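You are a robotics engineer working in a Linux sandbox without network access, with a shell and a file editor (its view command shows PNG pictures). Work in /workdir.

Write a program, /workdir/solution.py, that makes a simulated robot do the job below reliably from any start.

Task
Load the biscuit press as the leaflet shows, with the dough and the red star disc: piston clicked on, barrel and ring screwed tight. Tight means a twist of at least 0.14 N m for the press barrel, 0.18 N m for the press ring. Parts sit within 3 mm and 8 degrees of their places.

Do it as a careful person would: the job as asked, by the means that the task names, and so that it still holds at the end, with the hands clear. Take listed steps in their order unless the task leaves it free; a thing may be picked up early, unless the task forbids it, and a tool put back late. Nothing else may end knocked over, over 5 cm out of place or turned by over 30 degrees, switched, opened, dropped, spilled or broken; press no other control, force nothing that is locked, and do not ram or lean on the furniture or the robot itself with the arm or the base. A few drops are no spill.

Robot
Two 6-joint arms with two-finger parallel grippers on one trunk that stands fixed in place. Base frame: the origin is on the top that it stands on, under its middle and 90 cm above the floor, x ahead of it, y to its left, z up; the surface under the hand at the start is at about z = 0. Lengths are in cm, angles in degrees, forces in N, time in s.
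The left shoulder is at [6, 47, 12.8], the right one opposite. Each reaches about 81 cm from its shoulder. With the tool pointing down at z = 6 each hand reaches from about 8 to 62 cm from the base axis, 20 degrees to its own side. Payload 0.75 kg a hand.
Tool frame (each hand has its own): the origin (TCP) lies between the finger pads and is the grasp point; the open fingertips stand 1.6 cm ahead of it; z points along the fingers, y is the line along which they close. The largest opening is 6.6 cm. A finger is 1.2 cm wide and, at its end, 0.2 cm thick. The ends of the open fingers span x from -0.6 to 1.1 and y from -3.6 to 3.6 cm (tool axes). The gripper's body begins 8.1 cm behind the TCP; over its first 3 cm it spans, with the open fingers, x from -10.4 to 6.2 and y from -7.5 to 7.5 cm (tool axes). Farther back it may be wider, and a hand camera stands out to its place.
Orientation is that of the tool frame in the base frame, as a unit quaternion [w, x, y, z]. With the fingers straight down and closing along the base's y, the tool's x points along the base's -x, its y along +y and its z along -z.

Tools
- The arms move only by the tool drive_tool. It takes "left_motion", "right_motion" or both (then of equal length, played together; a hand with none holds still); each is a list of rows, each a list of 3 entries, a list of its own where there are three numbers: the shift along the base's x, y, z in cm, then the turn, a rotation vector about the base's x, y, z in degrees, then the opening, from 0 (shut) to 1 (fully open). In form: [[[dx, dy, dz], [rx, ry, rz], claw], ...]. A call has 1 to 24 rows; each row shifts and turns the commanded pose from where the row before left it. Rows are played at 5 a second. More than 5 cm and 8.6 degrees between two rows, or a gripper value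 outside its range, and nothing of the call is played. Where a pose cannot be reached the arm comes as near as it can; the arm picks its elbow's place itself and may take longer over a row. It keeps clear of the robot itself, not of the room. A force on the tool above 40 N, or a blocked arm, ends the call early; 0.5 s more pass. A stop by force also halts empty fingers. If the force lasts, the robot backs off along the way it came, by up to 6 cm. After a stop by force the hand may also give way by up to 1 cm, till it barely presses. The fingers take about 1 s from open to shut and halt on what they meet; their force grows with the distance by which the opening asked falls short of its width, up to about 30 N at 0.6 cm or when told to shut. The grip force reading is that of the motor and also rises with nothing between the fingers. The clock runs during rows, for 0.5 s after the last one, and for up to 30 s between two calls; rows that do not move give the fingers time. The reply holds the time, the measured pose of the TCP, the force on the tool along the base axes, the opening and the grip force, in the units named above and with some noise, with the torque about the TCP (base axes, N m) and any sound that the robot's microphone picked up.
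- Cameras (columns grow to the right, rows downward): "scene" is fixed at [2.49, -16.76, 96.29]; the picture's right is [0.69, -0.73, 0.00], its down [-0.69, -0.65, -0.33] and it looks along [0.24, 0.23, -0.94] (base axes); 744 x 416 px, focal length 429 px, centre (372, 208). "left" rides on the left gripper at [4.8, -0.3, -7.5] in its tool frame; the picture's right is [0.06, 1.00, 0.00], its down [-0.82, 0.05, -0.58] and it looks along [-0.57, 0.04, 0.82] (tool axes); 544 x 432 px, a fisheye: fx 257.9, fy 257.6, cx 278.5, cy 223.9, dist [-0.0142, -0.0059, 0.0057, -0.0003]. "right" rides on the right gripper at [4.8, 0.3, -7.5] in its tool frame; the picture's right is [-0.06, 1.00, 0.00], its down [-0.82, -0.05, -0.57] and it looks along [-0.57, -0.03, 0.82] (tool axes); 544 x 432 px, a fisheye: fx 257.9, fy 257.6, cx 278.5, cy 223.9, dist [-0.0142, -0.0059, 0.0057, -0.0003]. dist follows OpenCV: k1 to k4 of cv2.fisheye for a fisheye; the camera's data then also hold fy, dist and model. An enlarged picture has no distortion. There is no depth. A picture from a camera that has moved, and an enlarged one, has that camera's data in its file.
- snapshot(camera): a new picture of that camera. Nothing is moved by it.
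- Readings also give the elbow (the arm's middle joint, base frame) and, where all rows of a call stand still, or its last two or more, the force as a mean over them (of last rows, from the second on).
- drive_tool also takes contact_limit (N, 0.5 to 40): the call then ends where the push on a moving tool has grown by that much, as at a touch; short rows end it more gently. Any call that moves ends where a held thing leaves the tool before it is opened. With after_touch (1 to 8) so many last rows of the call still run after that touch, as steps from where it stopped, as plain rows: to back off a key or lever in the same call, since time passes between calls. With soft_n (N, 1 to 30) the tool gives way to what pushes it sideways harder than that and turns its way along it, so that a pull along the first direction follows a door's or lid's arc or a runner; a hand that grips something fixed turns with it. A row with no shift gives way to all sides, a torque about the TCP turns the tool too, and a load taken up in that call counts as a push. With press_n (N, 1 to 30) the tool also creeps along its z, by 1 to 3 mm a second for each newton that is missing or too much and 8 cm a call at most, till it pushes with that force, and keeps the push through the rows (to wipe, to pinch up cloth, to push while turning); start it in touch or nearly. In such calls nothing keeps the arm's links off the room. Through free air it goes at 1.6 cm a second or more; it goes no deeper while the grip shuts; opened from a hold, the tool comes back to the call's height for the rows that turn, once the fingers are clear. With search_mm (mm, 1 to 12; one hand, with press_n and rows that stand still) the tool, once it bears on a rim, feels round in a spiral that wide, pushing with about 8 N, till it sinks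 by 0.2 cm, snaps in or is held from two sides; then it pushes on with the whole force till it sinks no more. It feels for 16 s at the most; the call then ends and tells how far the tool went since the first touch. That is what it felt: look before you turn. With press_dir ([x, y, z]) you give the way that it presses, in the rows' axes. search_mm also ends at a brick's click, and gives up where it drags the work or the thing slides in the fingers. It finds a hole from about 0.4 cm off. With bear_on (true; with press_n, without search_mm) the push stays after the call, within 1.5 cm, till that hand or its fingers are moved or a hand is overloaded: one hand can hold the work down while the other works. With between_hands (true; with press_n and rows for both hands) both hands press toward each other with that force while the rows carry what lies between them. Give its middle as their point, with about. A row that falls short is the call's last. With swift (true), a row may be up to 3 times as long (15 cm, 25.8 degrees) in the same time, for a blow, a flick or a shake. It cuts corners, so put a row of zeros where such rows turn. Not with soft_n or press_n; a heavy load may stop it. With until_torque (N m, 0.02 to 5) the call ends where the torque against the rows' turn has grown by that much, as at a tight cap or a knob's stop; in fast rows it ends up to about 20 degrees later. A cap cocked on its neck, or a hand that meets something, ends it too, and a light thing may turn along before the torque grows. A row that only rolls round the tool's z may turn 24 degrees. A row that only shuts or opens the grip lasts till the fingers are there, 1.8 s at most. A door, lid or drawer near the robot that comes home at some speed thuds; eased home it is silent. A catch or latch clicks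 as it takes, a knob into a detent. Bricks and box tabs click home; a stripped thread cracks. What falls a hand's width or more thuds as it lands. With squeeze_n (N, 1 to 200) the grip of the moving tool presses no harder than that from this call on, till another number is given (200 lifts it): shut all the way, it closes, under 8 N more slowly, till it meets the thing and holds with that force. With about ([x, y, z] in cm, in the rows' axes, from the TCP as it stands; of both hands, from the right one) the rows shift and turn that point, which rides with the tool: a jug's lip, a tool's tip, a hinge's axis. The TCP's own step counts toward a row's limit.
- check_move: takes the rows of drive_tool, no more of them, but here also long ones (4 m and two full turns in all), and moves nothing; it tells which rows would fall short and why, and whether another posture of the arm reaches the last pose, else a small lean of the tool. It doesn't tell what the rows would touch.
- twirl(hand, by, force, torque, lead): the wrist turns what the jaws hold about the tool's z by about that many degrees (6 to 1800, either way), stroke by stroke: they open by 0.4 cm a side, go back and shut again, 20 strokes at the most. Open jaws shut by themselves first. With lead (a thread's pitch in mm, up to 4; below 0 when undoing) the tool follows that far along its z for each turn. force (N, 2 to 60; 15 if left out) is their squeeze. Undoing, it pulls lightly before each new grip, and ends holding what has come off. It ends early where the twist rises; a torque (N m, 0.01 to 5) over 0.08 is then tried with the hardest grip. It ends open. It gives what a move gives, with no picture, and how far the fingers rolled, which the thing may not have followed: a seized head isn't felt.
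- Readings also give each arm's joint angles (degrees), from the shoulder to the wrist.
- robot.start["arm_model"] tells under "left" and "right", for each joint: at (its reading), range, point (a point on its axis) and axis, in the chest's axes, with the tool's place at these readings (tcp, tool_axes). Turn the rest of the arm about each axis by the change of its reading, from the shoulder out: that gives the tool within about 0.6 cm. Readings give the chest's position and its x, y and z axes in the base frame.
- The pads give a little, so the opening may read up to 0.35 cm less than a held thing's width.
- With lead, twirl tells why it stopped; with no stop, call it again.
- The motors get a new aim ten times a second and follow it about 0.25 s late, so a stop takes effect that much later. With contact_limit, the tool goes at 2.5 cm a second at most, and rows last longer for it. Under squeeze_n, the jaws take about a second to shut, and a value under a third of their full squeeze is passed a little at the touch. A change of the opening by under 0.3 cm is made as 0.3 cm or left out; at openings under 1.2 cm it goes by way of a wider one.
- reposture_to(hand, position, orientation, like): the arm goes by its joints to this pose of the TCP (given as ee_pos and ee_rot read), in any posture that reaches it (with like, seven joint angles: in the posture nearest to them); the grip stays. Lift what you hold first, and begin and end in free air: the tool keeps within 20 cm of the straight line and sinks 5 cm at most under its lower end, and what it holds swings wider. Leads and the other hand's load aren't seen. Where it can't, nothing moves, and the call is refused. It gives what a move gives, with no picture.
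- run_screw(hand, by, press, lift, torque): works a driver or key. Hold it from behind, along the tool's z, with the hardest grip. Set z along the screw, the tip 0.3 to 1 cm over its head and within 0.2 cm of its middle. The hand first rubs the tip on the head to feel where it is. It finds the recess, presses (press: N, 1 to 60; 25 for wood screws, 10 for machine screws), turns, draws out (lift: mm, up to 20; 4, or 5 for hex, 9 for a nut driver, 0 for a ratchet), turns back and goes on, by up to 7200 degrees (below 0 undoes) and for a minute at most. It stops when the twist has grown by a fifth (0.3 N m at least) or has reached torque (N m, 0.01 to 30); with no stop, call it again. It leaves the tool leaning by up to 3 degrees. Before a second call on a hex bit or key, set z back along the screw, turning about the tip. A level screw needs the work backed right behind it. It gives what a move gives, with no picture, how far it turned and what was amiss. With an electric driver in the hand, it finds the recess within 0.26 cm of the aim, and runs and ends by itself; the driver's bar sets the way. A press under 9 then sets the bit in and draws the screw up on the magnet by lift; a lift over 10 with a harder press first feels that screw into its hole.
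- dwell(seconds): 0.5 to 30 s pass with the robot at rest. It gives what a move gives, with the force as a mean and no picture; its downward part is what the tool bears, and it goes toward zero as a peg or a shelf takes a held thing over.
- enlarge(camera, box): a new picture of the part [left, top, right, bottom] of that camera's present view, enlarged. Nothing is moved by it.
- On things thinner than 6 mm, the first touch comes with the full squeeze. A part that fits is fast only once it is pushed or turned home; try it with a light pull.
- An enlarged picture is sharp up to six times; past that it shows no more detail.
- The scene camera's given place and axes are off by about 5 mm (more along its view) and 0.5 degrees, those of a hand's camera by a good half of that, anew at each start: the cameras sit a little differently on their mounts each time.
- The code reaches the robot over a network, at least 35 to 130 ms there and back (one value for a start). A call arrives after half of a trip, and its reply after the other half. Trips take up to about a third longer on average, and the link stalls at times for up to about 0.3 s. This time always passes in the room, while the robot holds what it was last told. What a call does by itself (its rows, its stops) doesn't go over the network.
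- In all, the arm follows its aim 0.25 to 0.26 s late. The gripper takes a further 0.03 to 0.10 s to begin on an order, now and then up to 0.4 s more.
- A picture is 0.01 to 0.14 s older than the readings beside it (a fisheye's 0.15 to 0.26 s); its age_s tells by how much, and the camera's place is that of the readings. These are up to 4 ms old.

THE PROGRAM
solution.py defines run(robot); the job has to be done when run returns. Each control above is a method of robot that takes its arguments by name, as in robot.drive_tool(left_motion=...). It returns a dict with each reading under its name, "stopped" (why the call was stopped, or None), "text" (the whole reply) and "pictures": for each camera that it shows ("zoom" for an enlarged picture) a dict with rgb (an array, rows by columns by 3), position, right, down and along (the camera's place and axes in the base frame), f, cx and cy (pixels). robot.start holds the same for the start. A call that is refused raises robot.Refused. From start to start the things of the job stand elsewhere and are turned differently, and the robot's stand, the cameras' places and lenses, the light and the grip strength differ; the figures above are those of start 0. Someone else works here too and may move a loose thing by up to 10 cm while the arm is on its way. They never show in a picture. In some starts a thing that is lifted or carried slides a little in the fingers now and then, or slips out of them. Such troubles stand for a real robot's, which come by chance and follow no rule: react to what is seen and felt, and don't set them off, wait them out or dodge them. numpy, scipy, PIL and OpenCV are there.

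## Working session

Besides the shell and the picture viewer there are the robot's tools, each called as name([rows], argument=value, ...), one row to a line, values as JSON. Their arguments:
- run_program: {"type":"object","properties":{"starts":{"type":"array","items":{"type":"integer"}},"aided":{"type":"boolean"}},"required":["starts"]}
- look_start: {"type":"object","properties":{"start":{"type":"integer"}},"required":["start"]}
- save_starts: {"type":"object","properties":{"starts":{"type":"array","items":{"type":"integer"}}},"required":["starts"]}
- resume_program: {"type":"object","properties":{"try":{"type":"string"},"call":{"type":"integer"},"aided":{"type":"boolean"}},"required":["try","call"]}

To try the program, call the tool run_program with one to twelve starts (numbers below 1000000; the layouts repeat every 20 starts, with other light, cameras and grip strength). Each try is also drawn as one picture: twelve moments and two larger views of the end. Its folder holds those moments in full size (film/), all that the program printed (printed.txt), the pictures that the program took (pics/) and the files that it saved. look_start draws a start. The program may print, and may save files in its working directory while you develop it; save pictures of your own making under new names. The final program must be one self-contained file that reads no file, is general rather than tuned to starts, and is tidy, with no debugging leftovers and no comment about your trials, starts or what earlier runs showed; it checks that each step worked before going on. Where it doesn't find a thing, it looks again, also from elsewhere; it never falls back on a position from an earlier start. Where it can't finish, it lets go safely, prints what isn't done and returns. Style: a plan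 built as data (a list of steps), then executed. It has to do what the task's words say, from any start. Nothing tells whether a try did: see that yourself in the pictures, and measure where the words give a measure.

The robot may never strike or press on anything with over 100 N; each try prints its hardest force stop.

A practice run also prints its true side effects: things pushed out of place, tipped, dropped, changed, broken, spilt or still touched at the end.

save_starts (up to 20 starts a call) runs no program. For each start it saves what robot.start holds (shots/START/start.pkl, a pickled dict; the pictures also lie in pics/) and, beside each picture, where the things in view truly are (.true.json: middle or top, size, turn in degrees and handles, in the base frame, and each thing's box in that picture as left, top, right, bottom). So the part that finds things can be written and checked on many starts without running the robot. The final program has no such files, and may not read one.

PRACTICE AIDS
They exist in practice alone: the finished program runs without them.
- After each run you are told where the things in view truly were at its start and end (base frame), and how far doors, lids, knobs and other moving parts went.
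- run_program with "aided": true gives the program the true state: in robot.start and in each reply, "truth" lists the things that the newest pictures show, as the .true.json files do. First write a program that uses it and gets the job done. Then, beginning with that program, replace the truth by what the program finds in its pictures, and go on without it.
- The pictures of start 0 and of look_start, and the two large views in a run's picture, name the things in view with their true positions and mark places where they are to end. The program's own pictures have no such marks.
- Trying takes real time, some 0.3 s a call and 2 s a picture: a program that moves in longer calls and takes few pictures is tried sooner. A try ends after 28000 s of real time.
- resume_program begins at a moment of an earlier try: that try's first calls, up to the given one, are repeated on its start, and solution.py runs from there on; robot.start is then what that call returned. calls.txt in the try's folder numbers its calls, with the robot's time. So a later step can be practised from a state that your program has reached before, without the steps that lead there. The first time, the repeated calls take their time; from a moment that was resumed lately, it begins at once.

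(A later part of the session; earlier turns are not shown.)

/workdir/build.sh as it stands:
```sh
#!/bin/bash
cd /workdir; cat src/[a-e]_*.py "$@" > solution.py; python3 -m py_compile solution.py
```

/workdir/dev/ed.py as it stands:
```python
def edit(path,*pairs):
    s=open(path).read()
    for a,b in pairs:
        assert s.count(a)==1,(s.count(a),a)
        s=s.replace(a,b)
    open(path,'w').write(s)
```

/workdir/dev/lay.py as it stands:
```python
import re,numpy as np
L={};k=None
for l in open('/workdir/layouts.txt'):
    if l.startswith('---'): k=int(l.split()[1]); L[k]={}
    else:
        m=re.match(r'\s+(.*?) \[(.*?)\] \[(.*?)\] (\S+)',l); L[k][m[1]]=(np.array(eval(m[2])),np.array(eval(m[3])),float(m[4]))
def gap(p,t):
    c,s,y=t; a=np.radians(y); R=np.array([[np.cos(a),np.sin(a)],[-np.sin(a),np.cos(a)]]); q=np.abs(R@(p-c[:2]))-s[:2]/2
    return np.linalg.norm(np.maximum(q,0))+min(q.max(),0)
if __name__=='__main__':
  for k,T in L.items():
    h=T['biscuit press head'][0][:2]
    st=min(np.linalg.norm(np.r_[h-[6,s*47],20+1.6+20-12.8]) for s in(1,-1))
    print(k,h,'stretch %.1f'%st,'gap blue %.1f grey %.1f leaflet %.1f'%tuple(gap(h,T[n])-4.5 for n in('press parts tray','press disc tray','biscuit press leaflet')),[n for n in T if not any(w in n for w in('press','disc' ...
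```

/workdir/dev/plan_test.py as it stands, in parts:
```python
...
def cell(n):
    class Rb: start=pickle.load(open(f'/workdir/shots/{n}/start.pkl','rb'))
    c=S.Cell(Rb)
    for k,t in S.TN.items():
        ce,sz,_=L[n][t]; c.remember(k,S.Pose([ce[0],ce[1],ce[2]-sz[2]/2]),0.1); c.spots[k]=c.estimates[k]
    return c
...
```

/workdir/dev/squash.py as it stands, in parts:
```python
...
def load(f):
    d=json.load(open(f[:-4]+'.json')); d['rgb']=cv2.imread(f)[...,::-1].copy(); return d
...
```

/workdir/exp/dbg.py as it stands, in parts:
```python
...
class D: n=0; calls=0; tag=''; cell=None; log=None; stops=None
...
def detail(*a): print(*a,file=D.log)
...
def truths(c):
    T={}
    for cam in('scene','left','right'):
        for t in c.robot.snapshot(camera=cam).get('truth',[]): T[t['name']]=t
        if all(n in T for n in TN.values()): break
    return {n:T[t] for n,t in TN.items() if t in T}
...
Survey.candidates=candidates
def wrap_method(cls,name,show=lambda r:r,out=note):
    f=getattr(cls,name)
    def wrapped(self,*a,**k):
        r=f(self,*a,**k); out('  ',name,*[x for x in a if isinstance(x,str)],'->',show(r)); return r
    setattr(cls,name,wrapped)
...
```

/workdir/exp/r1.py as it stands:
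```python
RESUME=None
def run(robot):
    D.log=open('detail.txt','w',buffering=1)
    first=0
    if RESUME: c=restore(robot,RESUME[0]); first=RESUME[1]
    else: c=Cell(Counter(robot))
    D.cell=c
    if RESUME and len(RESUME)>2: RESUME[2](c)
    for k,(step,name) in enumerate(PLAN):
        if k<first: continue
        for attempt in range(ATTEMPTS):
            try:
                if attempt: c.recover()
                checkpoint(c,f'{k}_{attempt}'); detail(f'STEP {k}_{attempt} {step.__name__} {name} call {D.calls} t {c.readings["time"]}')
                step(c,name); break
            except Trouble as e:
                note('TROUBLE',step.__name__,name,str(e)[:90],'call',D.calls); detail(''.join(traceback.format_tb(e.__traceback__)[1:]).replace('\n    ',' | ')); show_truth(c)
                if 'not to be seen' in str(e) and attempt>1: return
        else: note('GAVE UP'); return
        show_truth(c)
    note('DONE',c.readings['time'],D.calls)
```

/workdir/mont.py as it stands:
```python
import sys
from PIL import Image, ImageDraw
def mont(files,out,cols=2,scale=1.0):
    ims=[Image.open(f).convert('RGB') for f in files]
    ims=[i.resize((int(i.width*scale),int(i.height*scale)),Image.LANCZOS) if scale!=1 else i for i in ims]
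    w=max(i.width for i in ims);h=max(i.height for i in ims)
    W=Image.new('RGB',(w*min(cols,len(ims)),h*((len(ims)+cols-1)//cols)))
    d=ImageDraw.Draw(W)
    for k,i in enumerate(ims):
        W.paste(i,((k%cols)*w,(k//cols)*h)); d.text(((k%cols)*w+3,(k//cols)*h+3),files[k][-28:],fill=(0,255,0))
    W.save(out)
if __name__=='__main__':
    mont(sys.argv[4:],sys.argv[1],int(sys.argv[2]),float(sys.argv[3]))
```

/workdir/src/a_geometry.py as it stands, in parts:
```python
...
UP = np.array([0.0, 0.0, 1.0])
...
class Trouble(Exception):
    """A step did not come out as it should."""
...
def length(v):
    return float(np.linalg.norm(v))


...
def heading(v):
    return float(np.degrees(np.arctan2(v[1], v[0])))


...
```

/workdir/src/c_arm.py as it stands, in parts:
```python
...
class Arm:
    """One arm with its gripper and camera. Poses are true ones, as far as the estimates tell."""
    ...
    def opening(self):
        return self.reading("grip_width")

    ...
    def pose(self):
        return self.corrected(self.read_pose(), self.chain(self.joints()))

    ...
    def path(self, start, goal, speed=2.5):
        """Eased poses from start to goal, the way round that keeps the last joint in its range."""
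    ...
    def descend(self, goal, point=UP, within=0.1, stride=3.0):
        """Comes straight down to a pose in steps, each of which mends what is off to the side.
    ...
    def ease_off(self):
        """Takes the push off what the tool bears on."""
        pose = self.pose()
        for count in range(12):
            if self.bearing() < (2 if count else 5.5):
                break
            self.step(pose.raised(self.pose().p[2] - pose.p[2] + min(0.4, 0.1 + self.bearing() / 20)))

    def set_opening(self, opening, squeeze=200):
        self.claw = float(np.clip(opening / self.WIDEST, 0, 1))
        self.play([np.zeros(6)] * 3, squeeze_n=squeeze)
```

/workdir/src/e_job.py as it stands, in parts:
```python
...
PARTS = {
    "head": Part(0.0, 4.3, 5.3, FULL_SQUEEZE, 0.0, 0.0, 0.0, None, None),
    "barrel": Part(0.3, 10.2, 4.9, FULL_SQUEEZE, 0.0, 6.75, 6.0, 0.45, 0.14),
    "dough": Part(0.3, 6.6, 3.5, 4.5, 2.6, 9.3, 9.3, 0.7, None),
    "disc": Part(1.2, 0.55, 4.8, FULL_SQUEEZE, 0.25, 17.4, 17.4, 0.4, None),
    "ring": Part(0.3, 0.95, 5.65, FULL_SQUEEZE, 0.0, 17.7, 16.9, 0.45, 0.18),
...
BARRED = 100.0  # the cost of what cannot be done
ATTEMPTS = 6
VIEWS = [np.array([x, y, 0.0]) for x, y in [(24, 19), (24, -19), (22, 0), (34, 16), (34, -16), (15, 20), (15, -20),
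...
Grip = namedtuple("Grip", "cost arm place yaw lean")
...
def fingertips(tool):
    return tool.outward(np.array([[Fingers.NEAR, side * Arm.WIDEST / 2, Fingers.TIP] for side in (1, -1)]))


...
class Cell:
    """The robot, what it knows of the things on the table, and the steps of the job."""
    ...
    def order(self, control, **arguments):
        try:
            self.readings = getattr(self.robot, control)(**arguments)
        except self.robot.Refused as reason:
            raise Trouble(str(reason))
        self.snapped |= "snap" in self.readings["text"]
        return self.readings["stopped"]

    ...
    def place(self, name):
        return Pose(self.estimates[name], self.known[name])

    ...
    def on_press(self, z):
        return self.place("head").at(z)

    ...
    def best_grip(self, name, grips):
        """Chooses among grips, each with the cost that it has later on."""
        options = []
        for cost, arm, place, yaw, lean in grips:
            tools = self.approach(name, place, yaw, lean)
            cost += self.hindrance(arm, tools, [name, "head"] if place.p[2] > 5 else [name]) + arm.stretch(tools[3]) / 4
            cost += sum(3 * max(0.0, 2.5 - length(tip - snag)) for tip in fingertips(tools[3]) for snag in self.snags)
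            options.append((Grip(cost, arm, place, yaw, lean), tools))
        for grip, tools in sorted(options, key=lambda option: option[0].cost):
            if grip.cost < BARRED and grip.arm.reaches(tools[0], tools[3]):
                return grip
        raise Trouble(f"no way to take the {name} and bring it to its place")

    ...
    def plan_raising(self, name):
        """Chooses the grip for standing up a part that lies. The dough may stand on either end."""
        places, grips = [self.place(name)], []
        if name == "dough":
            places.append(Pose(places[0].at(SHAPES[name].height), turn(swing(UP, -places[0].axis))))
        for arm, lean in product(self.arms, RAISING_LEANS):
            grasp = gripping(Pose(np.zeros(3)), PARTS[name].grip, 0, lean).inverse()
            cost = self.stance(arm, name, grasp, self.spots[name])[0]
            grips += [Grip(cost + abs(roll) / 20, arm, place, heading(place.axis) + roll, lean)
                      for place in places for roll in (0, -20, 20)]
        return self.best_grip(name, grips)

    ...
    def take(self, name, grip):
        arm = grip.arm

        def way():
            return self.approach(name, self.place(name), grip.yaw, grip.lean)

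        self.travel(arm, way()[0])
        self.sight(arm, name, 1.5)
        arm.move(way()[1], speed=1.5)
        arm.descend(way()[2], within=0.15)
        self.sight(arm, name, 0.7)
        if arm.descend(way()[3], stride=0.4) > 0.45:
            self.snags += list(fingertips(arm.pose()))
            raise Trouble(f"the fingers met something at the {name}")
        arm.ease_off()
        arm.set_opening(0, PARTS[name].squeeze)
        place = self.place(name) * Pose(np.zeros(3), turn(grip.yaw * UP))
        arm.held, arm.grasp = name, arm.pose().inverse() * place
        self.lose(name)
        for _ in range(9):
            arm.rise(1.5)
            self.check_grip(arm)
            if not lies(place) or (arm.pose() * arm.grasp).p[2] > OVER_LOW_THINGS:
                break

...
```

View /workdir/runs/036_start1030/film.png

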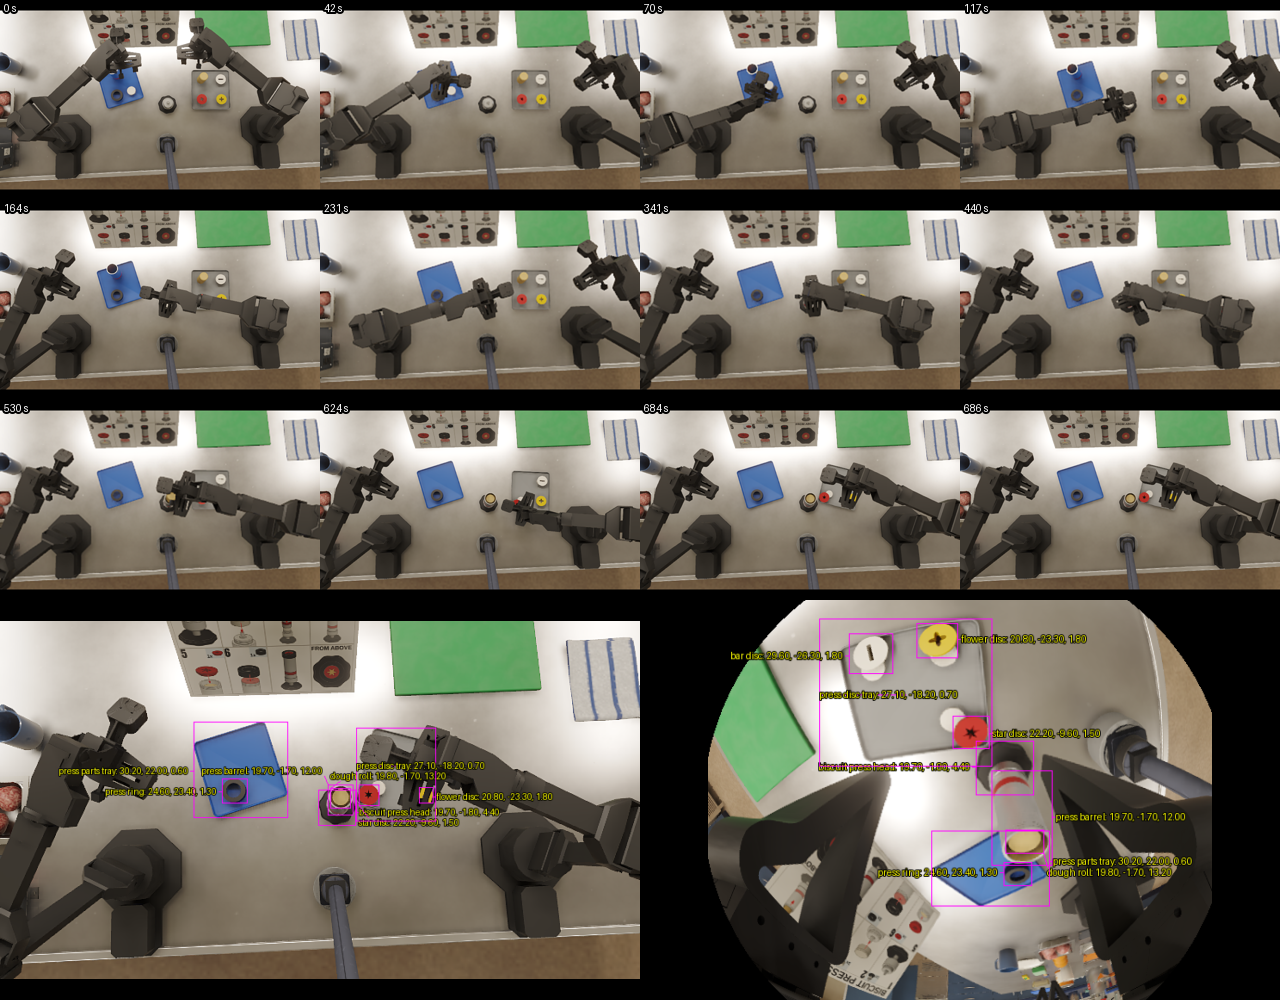

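```bash
cd /workdir && d=runs/036_start1030; ls $d/pics | grep png | tail -22 | tr '\n' ' '; python3 mont.py /tmp/m.png 3 0.8 $d/o051_sight.jpg $d/o053_confirm.jpg $d/o054_sight.jpg $d/o055_sight.jpg $d/o058_sight.jpg $d/o059_confirm.jpg; grep TRUTH $d/detail.txt | grep disc | tail -6
```

```text
541_zoom.png 546_zoom.png 559_zoom.png 562_scene.png 573_right.png 575_zoom.png 576_scene.png 579_zoom.png 586_zoom.png 601_scene.png 613_right.png 615_zoom.png 616_scene.png 619_zoom.png 625_zoom.png 641_scene.png 652_right.png 654_zoom.png 655_scene.png 656_scene.png 657_scene.png 658_scene.png    TRUTH  disc [18.7, -16.0, 1.5] yaw -89.0 tilt 18 [-0.1, 3.1]
   TRUTH  disc [18.3, -15.7, 1.5] yaw -85.0 tilt 19 [-0.1, 3.1]
   TRUTH  disc [22.2, -9.6, 1.5] yaw 175.0 tilt 18 [-0.1, 3.1]
   TRUTH  disc [22.2, -9.6, 1.5] yaw 175.0 tilt 18 [-0.1, 3.1]
   TRUTH  disc [22.2, -9.6, 1.5] yaw 175.0 tilt 18 [-0.1, 3.1]
   TRUTH  disc [22.2, -9.6, 1.5] yaw 175.0 tilt 18 [-0.1, 3.1]
```

View /tmp/m.png

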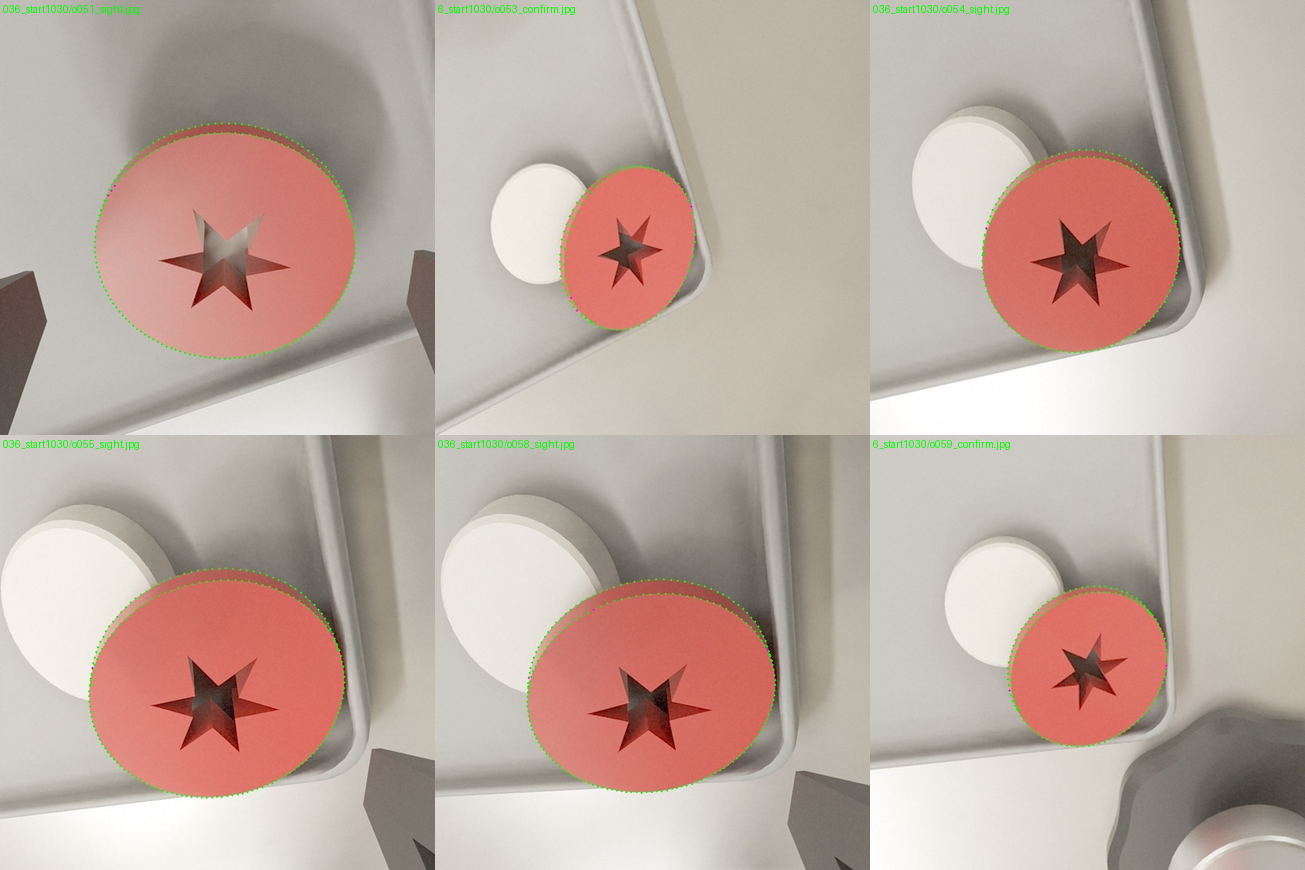

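```bash
cd /workdir && python3 - <<'E'
import glob,re
n=0
for f in sorted(glob.glob('runs/0[23]*/detail.txt')):
    L=open(f).read().split('\n')
    if not any(l.startswith('STEP 0_0') for l in L): continue
    n+=1
    for i,l in enumerate(L):
        if l.startswith('TROUBLE') and ('left the tool' in l or 'not held' in l):
            prev=[x for x in L[max(0,i-6):i] if 'foot' in x][-2:]
            feet=[re.sub(r'\s+',' ',x.split('foot')[1]) for x in prev]
            who=prev[-1].split()[1] if prev else ''
            name=l.split()[2]
            tr=[x for x in L[i:i+30] if 'TRUTH' in x and name in x][:1]
            print(f.split('/')[1],name,'LEFT' if 'left the' in l else 'notheld',who,feet,re.sub(r'yaw \S+','',tr[0].split(name)[1])[:36] if tr else '')
print(n)
E
```

```text
023_start40 dough LEFT go.move [' [ 32.39 -17.14 1.85]', ' [ 32.89 -16.35 14.29]']  [38.7, -17.1, 2.9]  tilt 81 [-0.5, 
023_start41 ring notheld  []  [13.5, -3.0, 18.3]  tilt 0 [17.4, 1
031_start72 barrel LEFT go.move [' [25.35 13.78 1.75]', ' [25.47 13.41 5.29]']  [26.1, 13.8, 6.4]  tilt 0 [0.4, 12.
031_start75 disc LEFT go.move [' [ 26.43 -22.61 17. ]', ' [29.5 -9.73 21.94]']  [38.1, -22.3, 0.9]  tilt 0 [0.4, 1.
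034_start1007 dough LEFT go.move [' [ 26.71 -12.42 6.48]']  [26.4, -6.5, 2.7]  tilt 102 [-0.9, 
034_start1007 dough LEFT go.move [' [ 26.6 -12.34 6.55]']  [33.2, -14.7, 2.4]  tilt 90 [-0.2, 
036_start1030 disc LEFT go.move [' [ 19.99 -17.77 16.79]', ' [ 19.99 -18.08 17.27]']  [18.7, -16.0, 1.5]  tilt 18 [-0.1, 
036_start1030 disc notheld take.rise [' [ 17.8 -16.47 1.93]', ' [ 17.87 -16.27 2.45]']  [18.3, -15.7, 1.5]  tilt 19 [-0.1, 
036_start1030 disc notheld take.rise [' [ 17.65 -15.83 1.94]', ' [ 17.51 -15.89 2.47]']  [22.2, -9.6, 1.5]  tilt 18 [-0.1, 3
036_start1038 disc LEFT go.move [' [ 20.9 -23.24 2.85]', ' [ 21.03 -23.09 16.94]']  [21.0, -23.0, 1.9]  tilt 0 [1.4, 2.
036_start1041 head LEFT go.move [' [14. -2.02 1.63]', ' [15.03 -0.54 3.64]']  [14.8, -1.2, 4.4]  tilt 0 [0.0, 8.7
036_start1043 dough LEFT go.move [' [ 28.68 -13.59 4.98]', ' [25.06 -5.98 18.93]']  [28.2, -11.7, 4.3]  tilt 0 [0.4, 8.
52
```

```bash
cd /workdir && python3 - <<'E'
import glob,re,collections
W=collections.defaultdict(list)
for f in sorted(glob.glob('runs/03[1-6]*/detail.txt')):
    name=None
    for l in open(f):
        if l.startswith('STEP'): name=l.split()[3]
        if 'take.set_opening' in l: W[name].append(float(re.search(r' w (\S+)',l)[1]))
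for k,v in W.items(): v=sorted(v); print(k,len(v),v[:3],v[len(v)//2],v[-3:])
E
python3 - <<'E'
import json,glob
f=sorted(glob.glob('/workdir/shots/*/pics/*scene*.true.json'))[0]
for t in (lambda d: d if isinstance(d,list) else d.get('things',d))(json.load(open(f))):
    if 'tray' in t['name'] or 'disc' in t['name']: print({k:v for k,v in t.items() if k!='box'})
E
cat dev/plan_test.py | head -50
```

```text
piston 40 [4.02, 4.02, 4.03] 4.1 [4.14, 4.14, 4.14]
barrel 41 [4.86, 4.86, 4.86] 4.92 [4.94, 4.95, 4.95]
dough 45 [3.28, 3.3, 3.34] 3.5 [3.62, 3.63, 3.63]
disc 45 [4.62, 4.71, 4.71] 4.8 [4.83, 5.3, 5.39]
ring 37 [5.62, 5.62, 5.62] 5.68 [5.71, 5.72, 5.74]
head 7 [5.3, 5.3, 5.3] 5.3 [5.3, 5.32, 5.32]
{'name': 'star disc', 'centre': [26.0, -18.2, 1.9], 'size': [5.0, 5.0, 1.0], 'yaw': -90.0, 'tilt': 0, 'foot_top_z': [1.4, 2.4]}
{'name': 'flower disc', 'centre': [26.0, -27.8, 1.9], 'size': [5.0, 5.0, 1.0], 'yaw': -90.0, 'tilt': 0, 'foot_top_z': [1.4, 2.4]}
{'name': 'press disc tray', 'centre': [31.0, -23.0, 0.7], 'size': [19.0, 20.0, 1.4], 'yaw': -90.0, 'tilt': 0, 'foot_top_z': [0.0, 1.4]}
{'name': 'press parts tray', 'centre': [31.1, 19.8, 0.6], 'size': [19.0, 20.0, 1.2], 'yaw': -89.0, 'tilt': 0, 'foot_top_z': [0.0, 1.2]}
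{'name': 'bar disc', 'centre': [36.0, -27.8, 1.9], 'size': [5.0, 5.0, 1.0], 'yaw': -90.0, 'tilt': 0, 'foot_top_z': [1.4, 2.4]}
import sys,pickle,time,numpy as np
sys.path.insert(0,'/workdir'); sys.path.insert(0,'/workdir/dev'); import solution as S
from lay import L
S.D.log=open('/dev/null','w')
def cell(n):
    class Rb: start=pickle.load(open(f'/workdir/shots/{n}/start.pkl','rb'))
    c=S.Cell(Rb)
    for k,t in S.TN.items():
        ce,sz,_=L[n][t]; c.remember(k,S.Pose([ce[0],ce[1],ce[2]-sz[2]/2]),0.1); c.spots[k]=c.estimates[k]
    return c
def show(g,c,k): return '%s %s aside %.0f lean %d cost %.1f'%(k,g.arm.side[0],S.wrap(g.yaw-g.arm.facing(g.place.p)),g.lean,g.cost)
if __name__=='__main__':
  for n in map(int,sys.argv[1:]):
    c=cell(n); t0=time.time(); out=[]
    first=c.spots['head']
    spots = first + np.vstack([S.circle(radius, 0, 16) for radius in (0, 1.4, 2.8)])
    spot = min(spots, key=lambda spot: c.awkwardness(spot) + S.length(spot - first) / 10)
    a0,a1=c.awkwardness(first),c.awkwardness(spot)
    if a0>a1+.7:
        g=c.plan_transfer('head',spot); gr=S.gripping(S.Pose([0,0,0]),4.3,0,g.lean).inverse()
        out.append(show(g,c,'head')+' to %s stance %.1f %.0f'%(spot[:2].round(1),*c.stance(g.arm,'head',gr,spot))); c.remember('head',S.Pose(spot),.1)
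    for k in('piston','barrel','dough','disc','ring'):
        try: out.append(show(c.plan_transfer(k,c.on_press(c.shape('head').height)),c,k))
        except S.Trouble as e: out.append(str(e))
        del c.known[k]; c.fitted[k]=S.PARTS[k].seat
    print(n,first[:2],'awk %.1f %.1f'%(a0,a1),c.upright_arm().side,'%.1fs'%(time.time()-t0),' | '.join(out))
```

```bash
cd /workdir && python3 - <<'E'
import sys; sys.path.insert(0,'dev')
from ed import edit
edit('src/e_job.py',("""        if arm.descend(way()[3], stride=0.4) > 0.45:
            self.snags += list(fingertips(arm.pose()))
            raise Trouble(f"the fingers met something at the {name}")
        arm.ease_off()
        arm.set_opening(0, PARTS[name].squeeze)
""","""        if arm.descend(way()[3], stride=0.4) < 0.45:
            arm.ease_off()
            arm.set_opening(0, PARTS[name].squeeze)
        if arm.opening() > PARTS[name].width + 0.25:
            self.snags += list(fingertips(arm.pose()))
            raise Trouble(f"the fingers met something at the {name}")
"""),
("""        \"\"\"Chooses among grips, each with the cost that it has later on.\"\"\"
""","""        \"\"\"Chooses among grips, each with the cost that it has later on. Jaws that close on a level clear most.\"\"\"
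"""),
("""            cost += sum(3 * max(0.0, 2.5 - length(tip - snag)) for tip in fingertips(tools[3]) for snag in self.snags)
""","""            cost += sum(max(0.0, 6 - 1.5 * length(tip - snag)) for tip in fingertips(tools[3]) for snag in self.snags)
            cost += 15 * abs(tools[3].R[2, 1])
"""),
("""            grips += [Grip(cost + abs(roll) / 20, arm, place, heading(place.axis) + roll, lean)
""","""            grips += [Grip(cost, arm, place, heading(place.axis) + roll, lean)
"""),
("ATTEMPTS = 6","ATTEMPTS = 8"))
E
cat > exp/drop.py <<'E'
# ======================= dev only: lets go of parts in mid-carry, to practise the recovery
import random
DROPS={'piston':1,'barrel':1,'dough':1,'disc':2,'ring':2}
D.left=None; D.rng=None
def note(*a): print(*a,file=D.log); (a[0] in('DONE','GAVE UP')) and print(*a)
_ins=Cell.insert
def insert(self,arm,lean):
    if D.rng is None: D.rng=random.Random(int(self.robot.start['pictures']['scene']['rgb'].sum()))
    if DROPS.get(arm.held,0)>0:
        DROPS[arm.held]-=1; D.left=D.rng.uniform(2,14 if arm.held=='piston' else 26); D.arm=arm
    try: _ins(self,arm,lean)
    finally: D.left=None
Cell.insert=insert
_play=Arm.play
def play(self,twists,**o):
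    if D.left is not None and self is D.arm:
        for k,t in enumerate(twists):
            D.left-=length(t[:3])
            if D.left<0:
                D.left=None
                if k>20: _play(self,twists[:k-20]); twists=twists[k-20:]; k=20
                rows=[[t[:3].tolist(),t[3:].tolist(),self.claw if i<k else 1.0] for i,t in enumerate(twists[:k+2])]
                self.cell.order('drive_tool',**{self.side+'_motion':rows}); self.cell.order('dwell',seconds=2.0)
                T=truths(self.cell).get(self.held)
                detail('DROP',self.held,'from',(self.pose()*self.grasp).p.round(1).tolist(),'to',T and (T['centre'],T['tilt']),'press',self.cell.on_press(0)[:2].round(1).tolist())
                raise Trouble('dropped on purpose')
    return _play(self,twists,**o)
Arm.play=play
E
grep -n "def wrap_method" -A4 exp/dbg.py; sed -i "s/def wrap_method(cls,name,show=lambda r:r,out=note):/def wrap_method(cls,name,show=lambda r:r,out=lambda *a:note(*a)):/" exp/dbg.py; ./build.sh exp/dbg.py exp/drop.py exp/r1.py && echo ok
```

```text
69:def wrap_method(cls,name,show=lambda r:r,out=note):
70-    f=getattr(cls,name)
71-    def wrapped(self,*a,**k):
72-        r=f(self,*a,**k); out('  ',name,*[x for x in a if isinstance(x,str)],'->',show(r)); return r
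73-    setattr(cls,name,wrapped)
ok
```

run_program(starts=[1030,1042,1044,1045,1046,1048], aided=true)

```text
start 1030: the program ran to its end; ended at 256 s after 234 calls; force stops 0; side effects: none; picture: runs/037_start1030/film.png
truly, at the start (base frame, cm): biscuit press head middle [19.0, -1.2, 4.4], turned -34.0 degrees; dough roll middle [30.8, -18.6, 4.3], turned -93.0 degrees; star disc middle [20.8, -18.1, 1.9], turned -93.0 degrees; press piston middle [26.6, 16.3, 1.3], turned -75.0 degrees; press barrel middle [35.0, 23.3, 6.4], turned -75.0 degrees; press ring middle [24.6, 23.4, 1.3], turned 155.0 degrees; press parts tray middle [30.2, 22.0, 0.6], turned -75.0 degrees; press disc tray middle [25.6, -23.1, 0.7], turned -93.0 degrees; bar disc middle [30.3, -28.2, 1.9], turned -93.0 degrees; flower disc middle [20.3, -27.7, 1.9], turned -93.0 degrees; biscuit press leaflet middle [58.8, 13.2, 13.3], turned -91.0 degrees; chopping board middle [60.0, -37.0, 0.7], turned 90.0 degrees
truly, at the end (base frame, cm): biscuit press head middle [19.0, -1.3, 4.4], turned -34.0 degrees; dough roll middle [30.8, -18.6, 4.3], turned -93.0 degrees; star disc middle [20.8, -18.1, 1.9], turned -93.0 degrees; press piston middle [19.0, -1.3, 8.4], turned -175.0 degrees; press barrel middle [28.7, -1.4, 2.5], turned -173.0 degrees; press ring middle [24.6, 23.4, 1.3], turned 155.0 degrees; flower disc middle [20.3, -27.7, 1.9], turned -93.0 degrees; bar disc middle [30.3, -28.2, 1.9], turned -93.0 degrees; press disc tray middle [25.6, -23.1, 0.7], turned -93.0 degrees; press parts tray middle [30.2, 22.0, 0.6], turned -75.0 degrees; biscuit press leaflet middle [58.8, 13.2, 13.3], turned -91.0 degrees; chopping board middle [60.0, -37.0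, 0.7], turned 90.0 degrees
GAVE UP

start 1042: the program ran to its end; ended at 1191 s after 1052 calls; force stops 0; side effects: none; picture: runs/037_start1042/film.png
truly, at the start (base frame, cm): biscuit press head middle [18.0, -5.0, 4.4], turned 51.0 degrees; dough roll middle [24.3, -25.7, 4.3], turned -4.0 degrees; star disc middle [16.0, -23.2, 1.9], turned -90.0 degrees; press piston middle [20.2, 11.9, 1.3], turned 11.0 degrees; press barrel middle [27.3, 17.2, 6.4], turned -70.0 degrees; press ring middle [16.4, 18.1, 1.3], turned -70.0 degrees; biscuit press leaflet middle [50.3, 5.8, 13.3], turned -80.0 degrees; bar disc middle [26.0, -32.8, 1.9], turned -90.0 degrees; press parts tray middle [22.6, 15.5, 0.6], turned -70.0 degrees; press disc tray middle [21.0, -28.0, 0.7], turned -90.0 degrees; flower disc middle [16.0, -32.8, 1.9], turned -90.0 degrees; chopping board middle [55.0, -42.0, 0.7], turned 90.0 degrees
truly, at the end (base frame, cm): biscuit press head middle [17.8, -5.2, 4.4], turned 0.0 degrees; dough roll middle [17.7, -5.3, 13.2], turned 24.0 degrees; star disc middle [17.9, -5.3, 18.5], turned 91.0 degrees; press barrel middle [17.8, -5.2, 12.0], turned 39.0 degrees; press ring middle [14.3, 5.6, 1.8], turned -22.0 degrees; press parts tray middle [22.6, 15.5, 0.6], turned -70.0 degrees; press disc tray middle [21.0, -28.0, 0.7], turned -90.0 degrees; bar disc middle [26.0, -32.8, 1.9], turned -90.0 degrees; biscuit press leaflet middle [50.3, 5.8, 13.3], turned -80.0 degrees

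start 1044: the program ran to its end; ended at 1289 s after 1131 calls; force stops 0; side effects: none; picture: runs/037_start1044/film.png
truly, at the start (base frame, cm): biscuit press head middle [22.7, -3.4, 4.4], turned -21.0 degrees; dough roll middle [23.9, -17.6, 4.3], turned 177.0 degrees; star disc middle [16.0, -18.2, 1.9], turned -90.0 degrees; press piston middle [12.6, 16.3, 1.3], turned -125.0 degrees; press barrel middle [25.6, 19.2, 6.4], turned -99.0 degrees; press ring middle [18.8, 26.4, 1.3], turned 0.0 degrees; biscuit press leaflet middle [45.1, 11.1, 13.3], turned -93.0 degrees; bar disc middle [26.0, -27.8, 1.9], turned -90.0 degrees; press disc tray middle [21.0, -23.0, 0.7], turned -90.0 degrees; press parts tray middle [20.7, 20.0, 0.6], turned -99.0 degrees; flower disc middle [16.0, -27.8, 1.9], turned -90.0 degrees; chopping board middle [55.0, -37.0, 0.7], turned 90.0 degrees
truly, at the end (base frame, cm): biscuit press head middle [23.0, -3.5, 4.4], turned -97.0 degrees; dough roll middle [23.0, -3.6, 13.2], turned -86.0 degrees; star disc middle [23.1, -3.5, 17.9], turned -29.0 degrees; press barrel middle [23.0, -3.5, 12.0], turned -17.0 degrees; press ring middle [23.0, -3.5, 17.8], turned 177.0 degrees; bar disc middle [26.0, -27.8, 1.9], turned -90.0 degrees; flower disc middle [16.0, -27.8, 1.9], turned -90.0 degrees; press disc tray middle [21.0, -23.0, 0.7], turned -90.0 degrees; press parts tray middle [21.0, 20.2, 0.6], turned -100.0 degrees; biscuit press leaflet middle [45.1, 11.1, 13.3], turned -93.0 degrees; chopping board middle [55.0, -37.0, 0.7], turned 90.0 degrees
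DONE 1288.8 1131

start 1045: the program ran to its end; ended at 280 s after 273 calls; force stops 0; side effects: none; picture: runs/037_start1045/film.png
truly, at the start (base frame, cm): biscuit press head middle [18.0, 0.9, 4.4], turned 111.0 degrees; dough roll middle [27.9, -14.6, 4.3], turned -112.0 degrees; star disc middle [21.0, -13.2, 1.9], turned -90.0 degrees; press piston middle [20.4, 18.3, 1.3], turned -34.0 degrees; press barrel middle [31.8, 26.2, 6.4], turned -86.0 degrees; press ring middle [21.5, 30.0, 1.3], turned -86.0 degrees; press parts tray middle [26.8, 25.9, 0.6], turned -86.0 degrees; press disc tray middle [26.0, -18.0, 0.7], turned -90.0 degrees; bar disc middle [31.0, -22.8, 1.9], turned -90.0 degrees; flower disc middle [21.0, -22.8, 1.9], turned -90.0 degrees; biscuit press leaflet middle [57.3, 11.7, 13.3], turned -91.0 degrees
truly, at the end (base frame, cm): biscuit press head middle [18.0, 0.8, 4.4], turned 111.0 degrees; dough roll middle [27.9, -14.6, 4.3], turned -112.0 degrees; star disc middle [21.0, -13.2, 1.9], turned -90.0 degrees; press piston middle [18.0, 0.8, 8.4], turned -87.0 degrees; press barrel middle [34.9, 6.8, 2.5], turned -110.0 degrees; press ring middle [21.9, 28.1, 1.3], turned -79.0 degrees; flower disc middle [21.0, -22.8, 1.9], turned -90.0 degrees; bar disc middle [31.0, -22.8, 1.9], turned -90.0 degrees; press disc tray middle [26.0, -18.0, 0.7], turned -90.0 degrees; press parts tray middle [27.6, 24.5, 0.6], turned -80.0 degrees; biscuit press leaflet middle [57.3, 11.7, 13.3], turned -91.0 degrees; chopping board middle [60.0, -32.0, 0.7], turned 90.0 degrees
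GAVE UP

start 1046: the program ran to its end; ended at 1237 s after 1123 calls; force stops 0; side effects: none; picture: runs/037_start1046/film.png
truly, at the start (base frame, cm): biscuit press head middle [19.7, -4.3, 4.4], turned 17.0 degrees; dough roll middle [31.4, -27.6, 4.3], turned -89.0 degrees; star disc middle [21.1, -22.1, 1.9], turned -103.0 degrees; press piston middle [20.6, 12.3, 1.3], turned -17.0 degrees; press barrel middle [31.0, 14.0, 6.4], turned -90.0 degrees; press ring middle [22.0, 20.3, 1.3], turned 143.0 degrees; biscuit press leaflet middle [53.7, 8.6, 13.3], turned -91.0 degrees; bar disc middle [28.7, -33.6, 1.9], turned -103.0 degrees; press disc tray middle [24.9, -27.9, 0.7], turned -103.0 degrees; press parts tray middle [26.0, 14.0, 0.6], turned -90.0 degrees; flower disc middle [19.0, -31.4, 1.9], turned -103.0 degrees; chopping board middle [60.0, -42.0, 0.7], turned 90.0 degrees
truly, at the end (base frame, cm): biscuit press head middle [17.9, -3.2, 4.4], turned -36.0 degrees; dough roll middle [17.8, -3.1, 13.2], turned -86.0 degrees; star disc middle [17.9, -3.2, 17.9], turned -158.0 degrees; press barrel middle [17.9, -3.2, 12.0], turned 46.0 degrees; press ring middle [17.9, -3.2, 17.8], turned -63.0 degrees; bar disc middle [28.7, -33.6, 1.9], turned -103.0 degrees; flower disc middle [19.0, -31.4, 1.9], turned -103.0 degrees; press disc tray middle [24.9, -27.9, 0.7], turned -103.0 degrees; press parts tray middle [25.9, 14.5, 0.6], turned -89.0 degrees; biscuit press leaflet middle [53.7, 8.6, 13.3], turned -91.0 degrees; chopping board middle [60.0, -42.0, 0.7], turned 90.0 degrees
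DONE 1237.2 1123

start 1048: the program ran to its end; ended at 1109 s after 990 calls; force stops 0; side effects: none; picture: runs/037_start1048/film.png
truly, at the start (base frame, cm): biscuit press head middle [24.2, -9.9, 4.4], turned 41.0 degrees; dough roll middle [36.0, -23.2, 4.3], turned -90.0 degrees; star disc middle [26.0, -23.2, 1.9], turned -90.0 degrees; press piston middle [33.9, 8.2, 1.3], turned 35.0 degrees; press barrel middle [38.8, 14.8, 6.4], turned -96.0 degrees; press ring middle [29.3, 20.3, 1.3], turned -96.0 degrees; press parts tray middle [33.8, 15.3, 0.6], turned -96.0 degrees; bar disc middle [36.0, -32.8, 1.9], turned -90.0 degrees; flower disc middle [26.0, -32.8, 1.9], turned -90.0 degrees; press disc tray middle [31.0, -28.0, 0.7], turned -90.0 degrees; biscuit press leaflet middle [65.9, 4.2, 13.3], turned -99.0 degrees
truly, at the end (base frame, cm): biscuit press head middle [24.0, -9.4, 4.4], turned 22.0 degrees; dough roll middle [23.9, -9.5, 13.2], turned -130.0 degrees; star disc middle [23.9, -9.5, 17.9], turned -100.0 degrees; press barrel middle [23.9, -9.5, 12.0], turned 21.0 degrees; press ring middle [30.1, 3.0, 0.9], turned -70.0 degrees; press disc tray middle [30.9, -28.1, 0.7], turned -90.0 degrees; flower disc middle [25.9, -32.9, 1.9], turned -90.0 degrees; bar disc middle [35.9, -32.9, 1.9], turned -90.0 degrees; press parts tray middle [33.8, 15.3, 0.6], turned -96.0 degrees
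```

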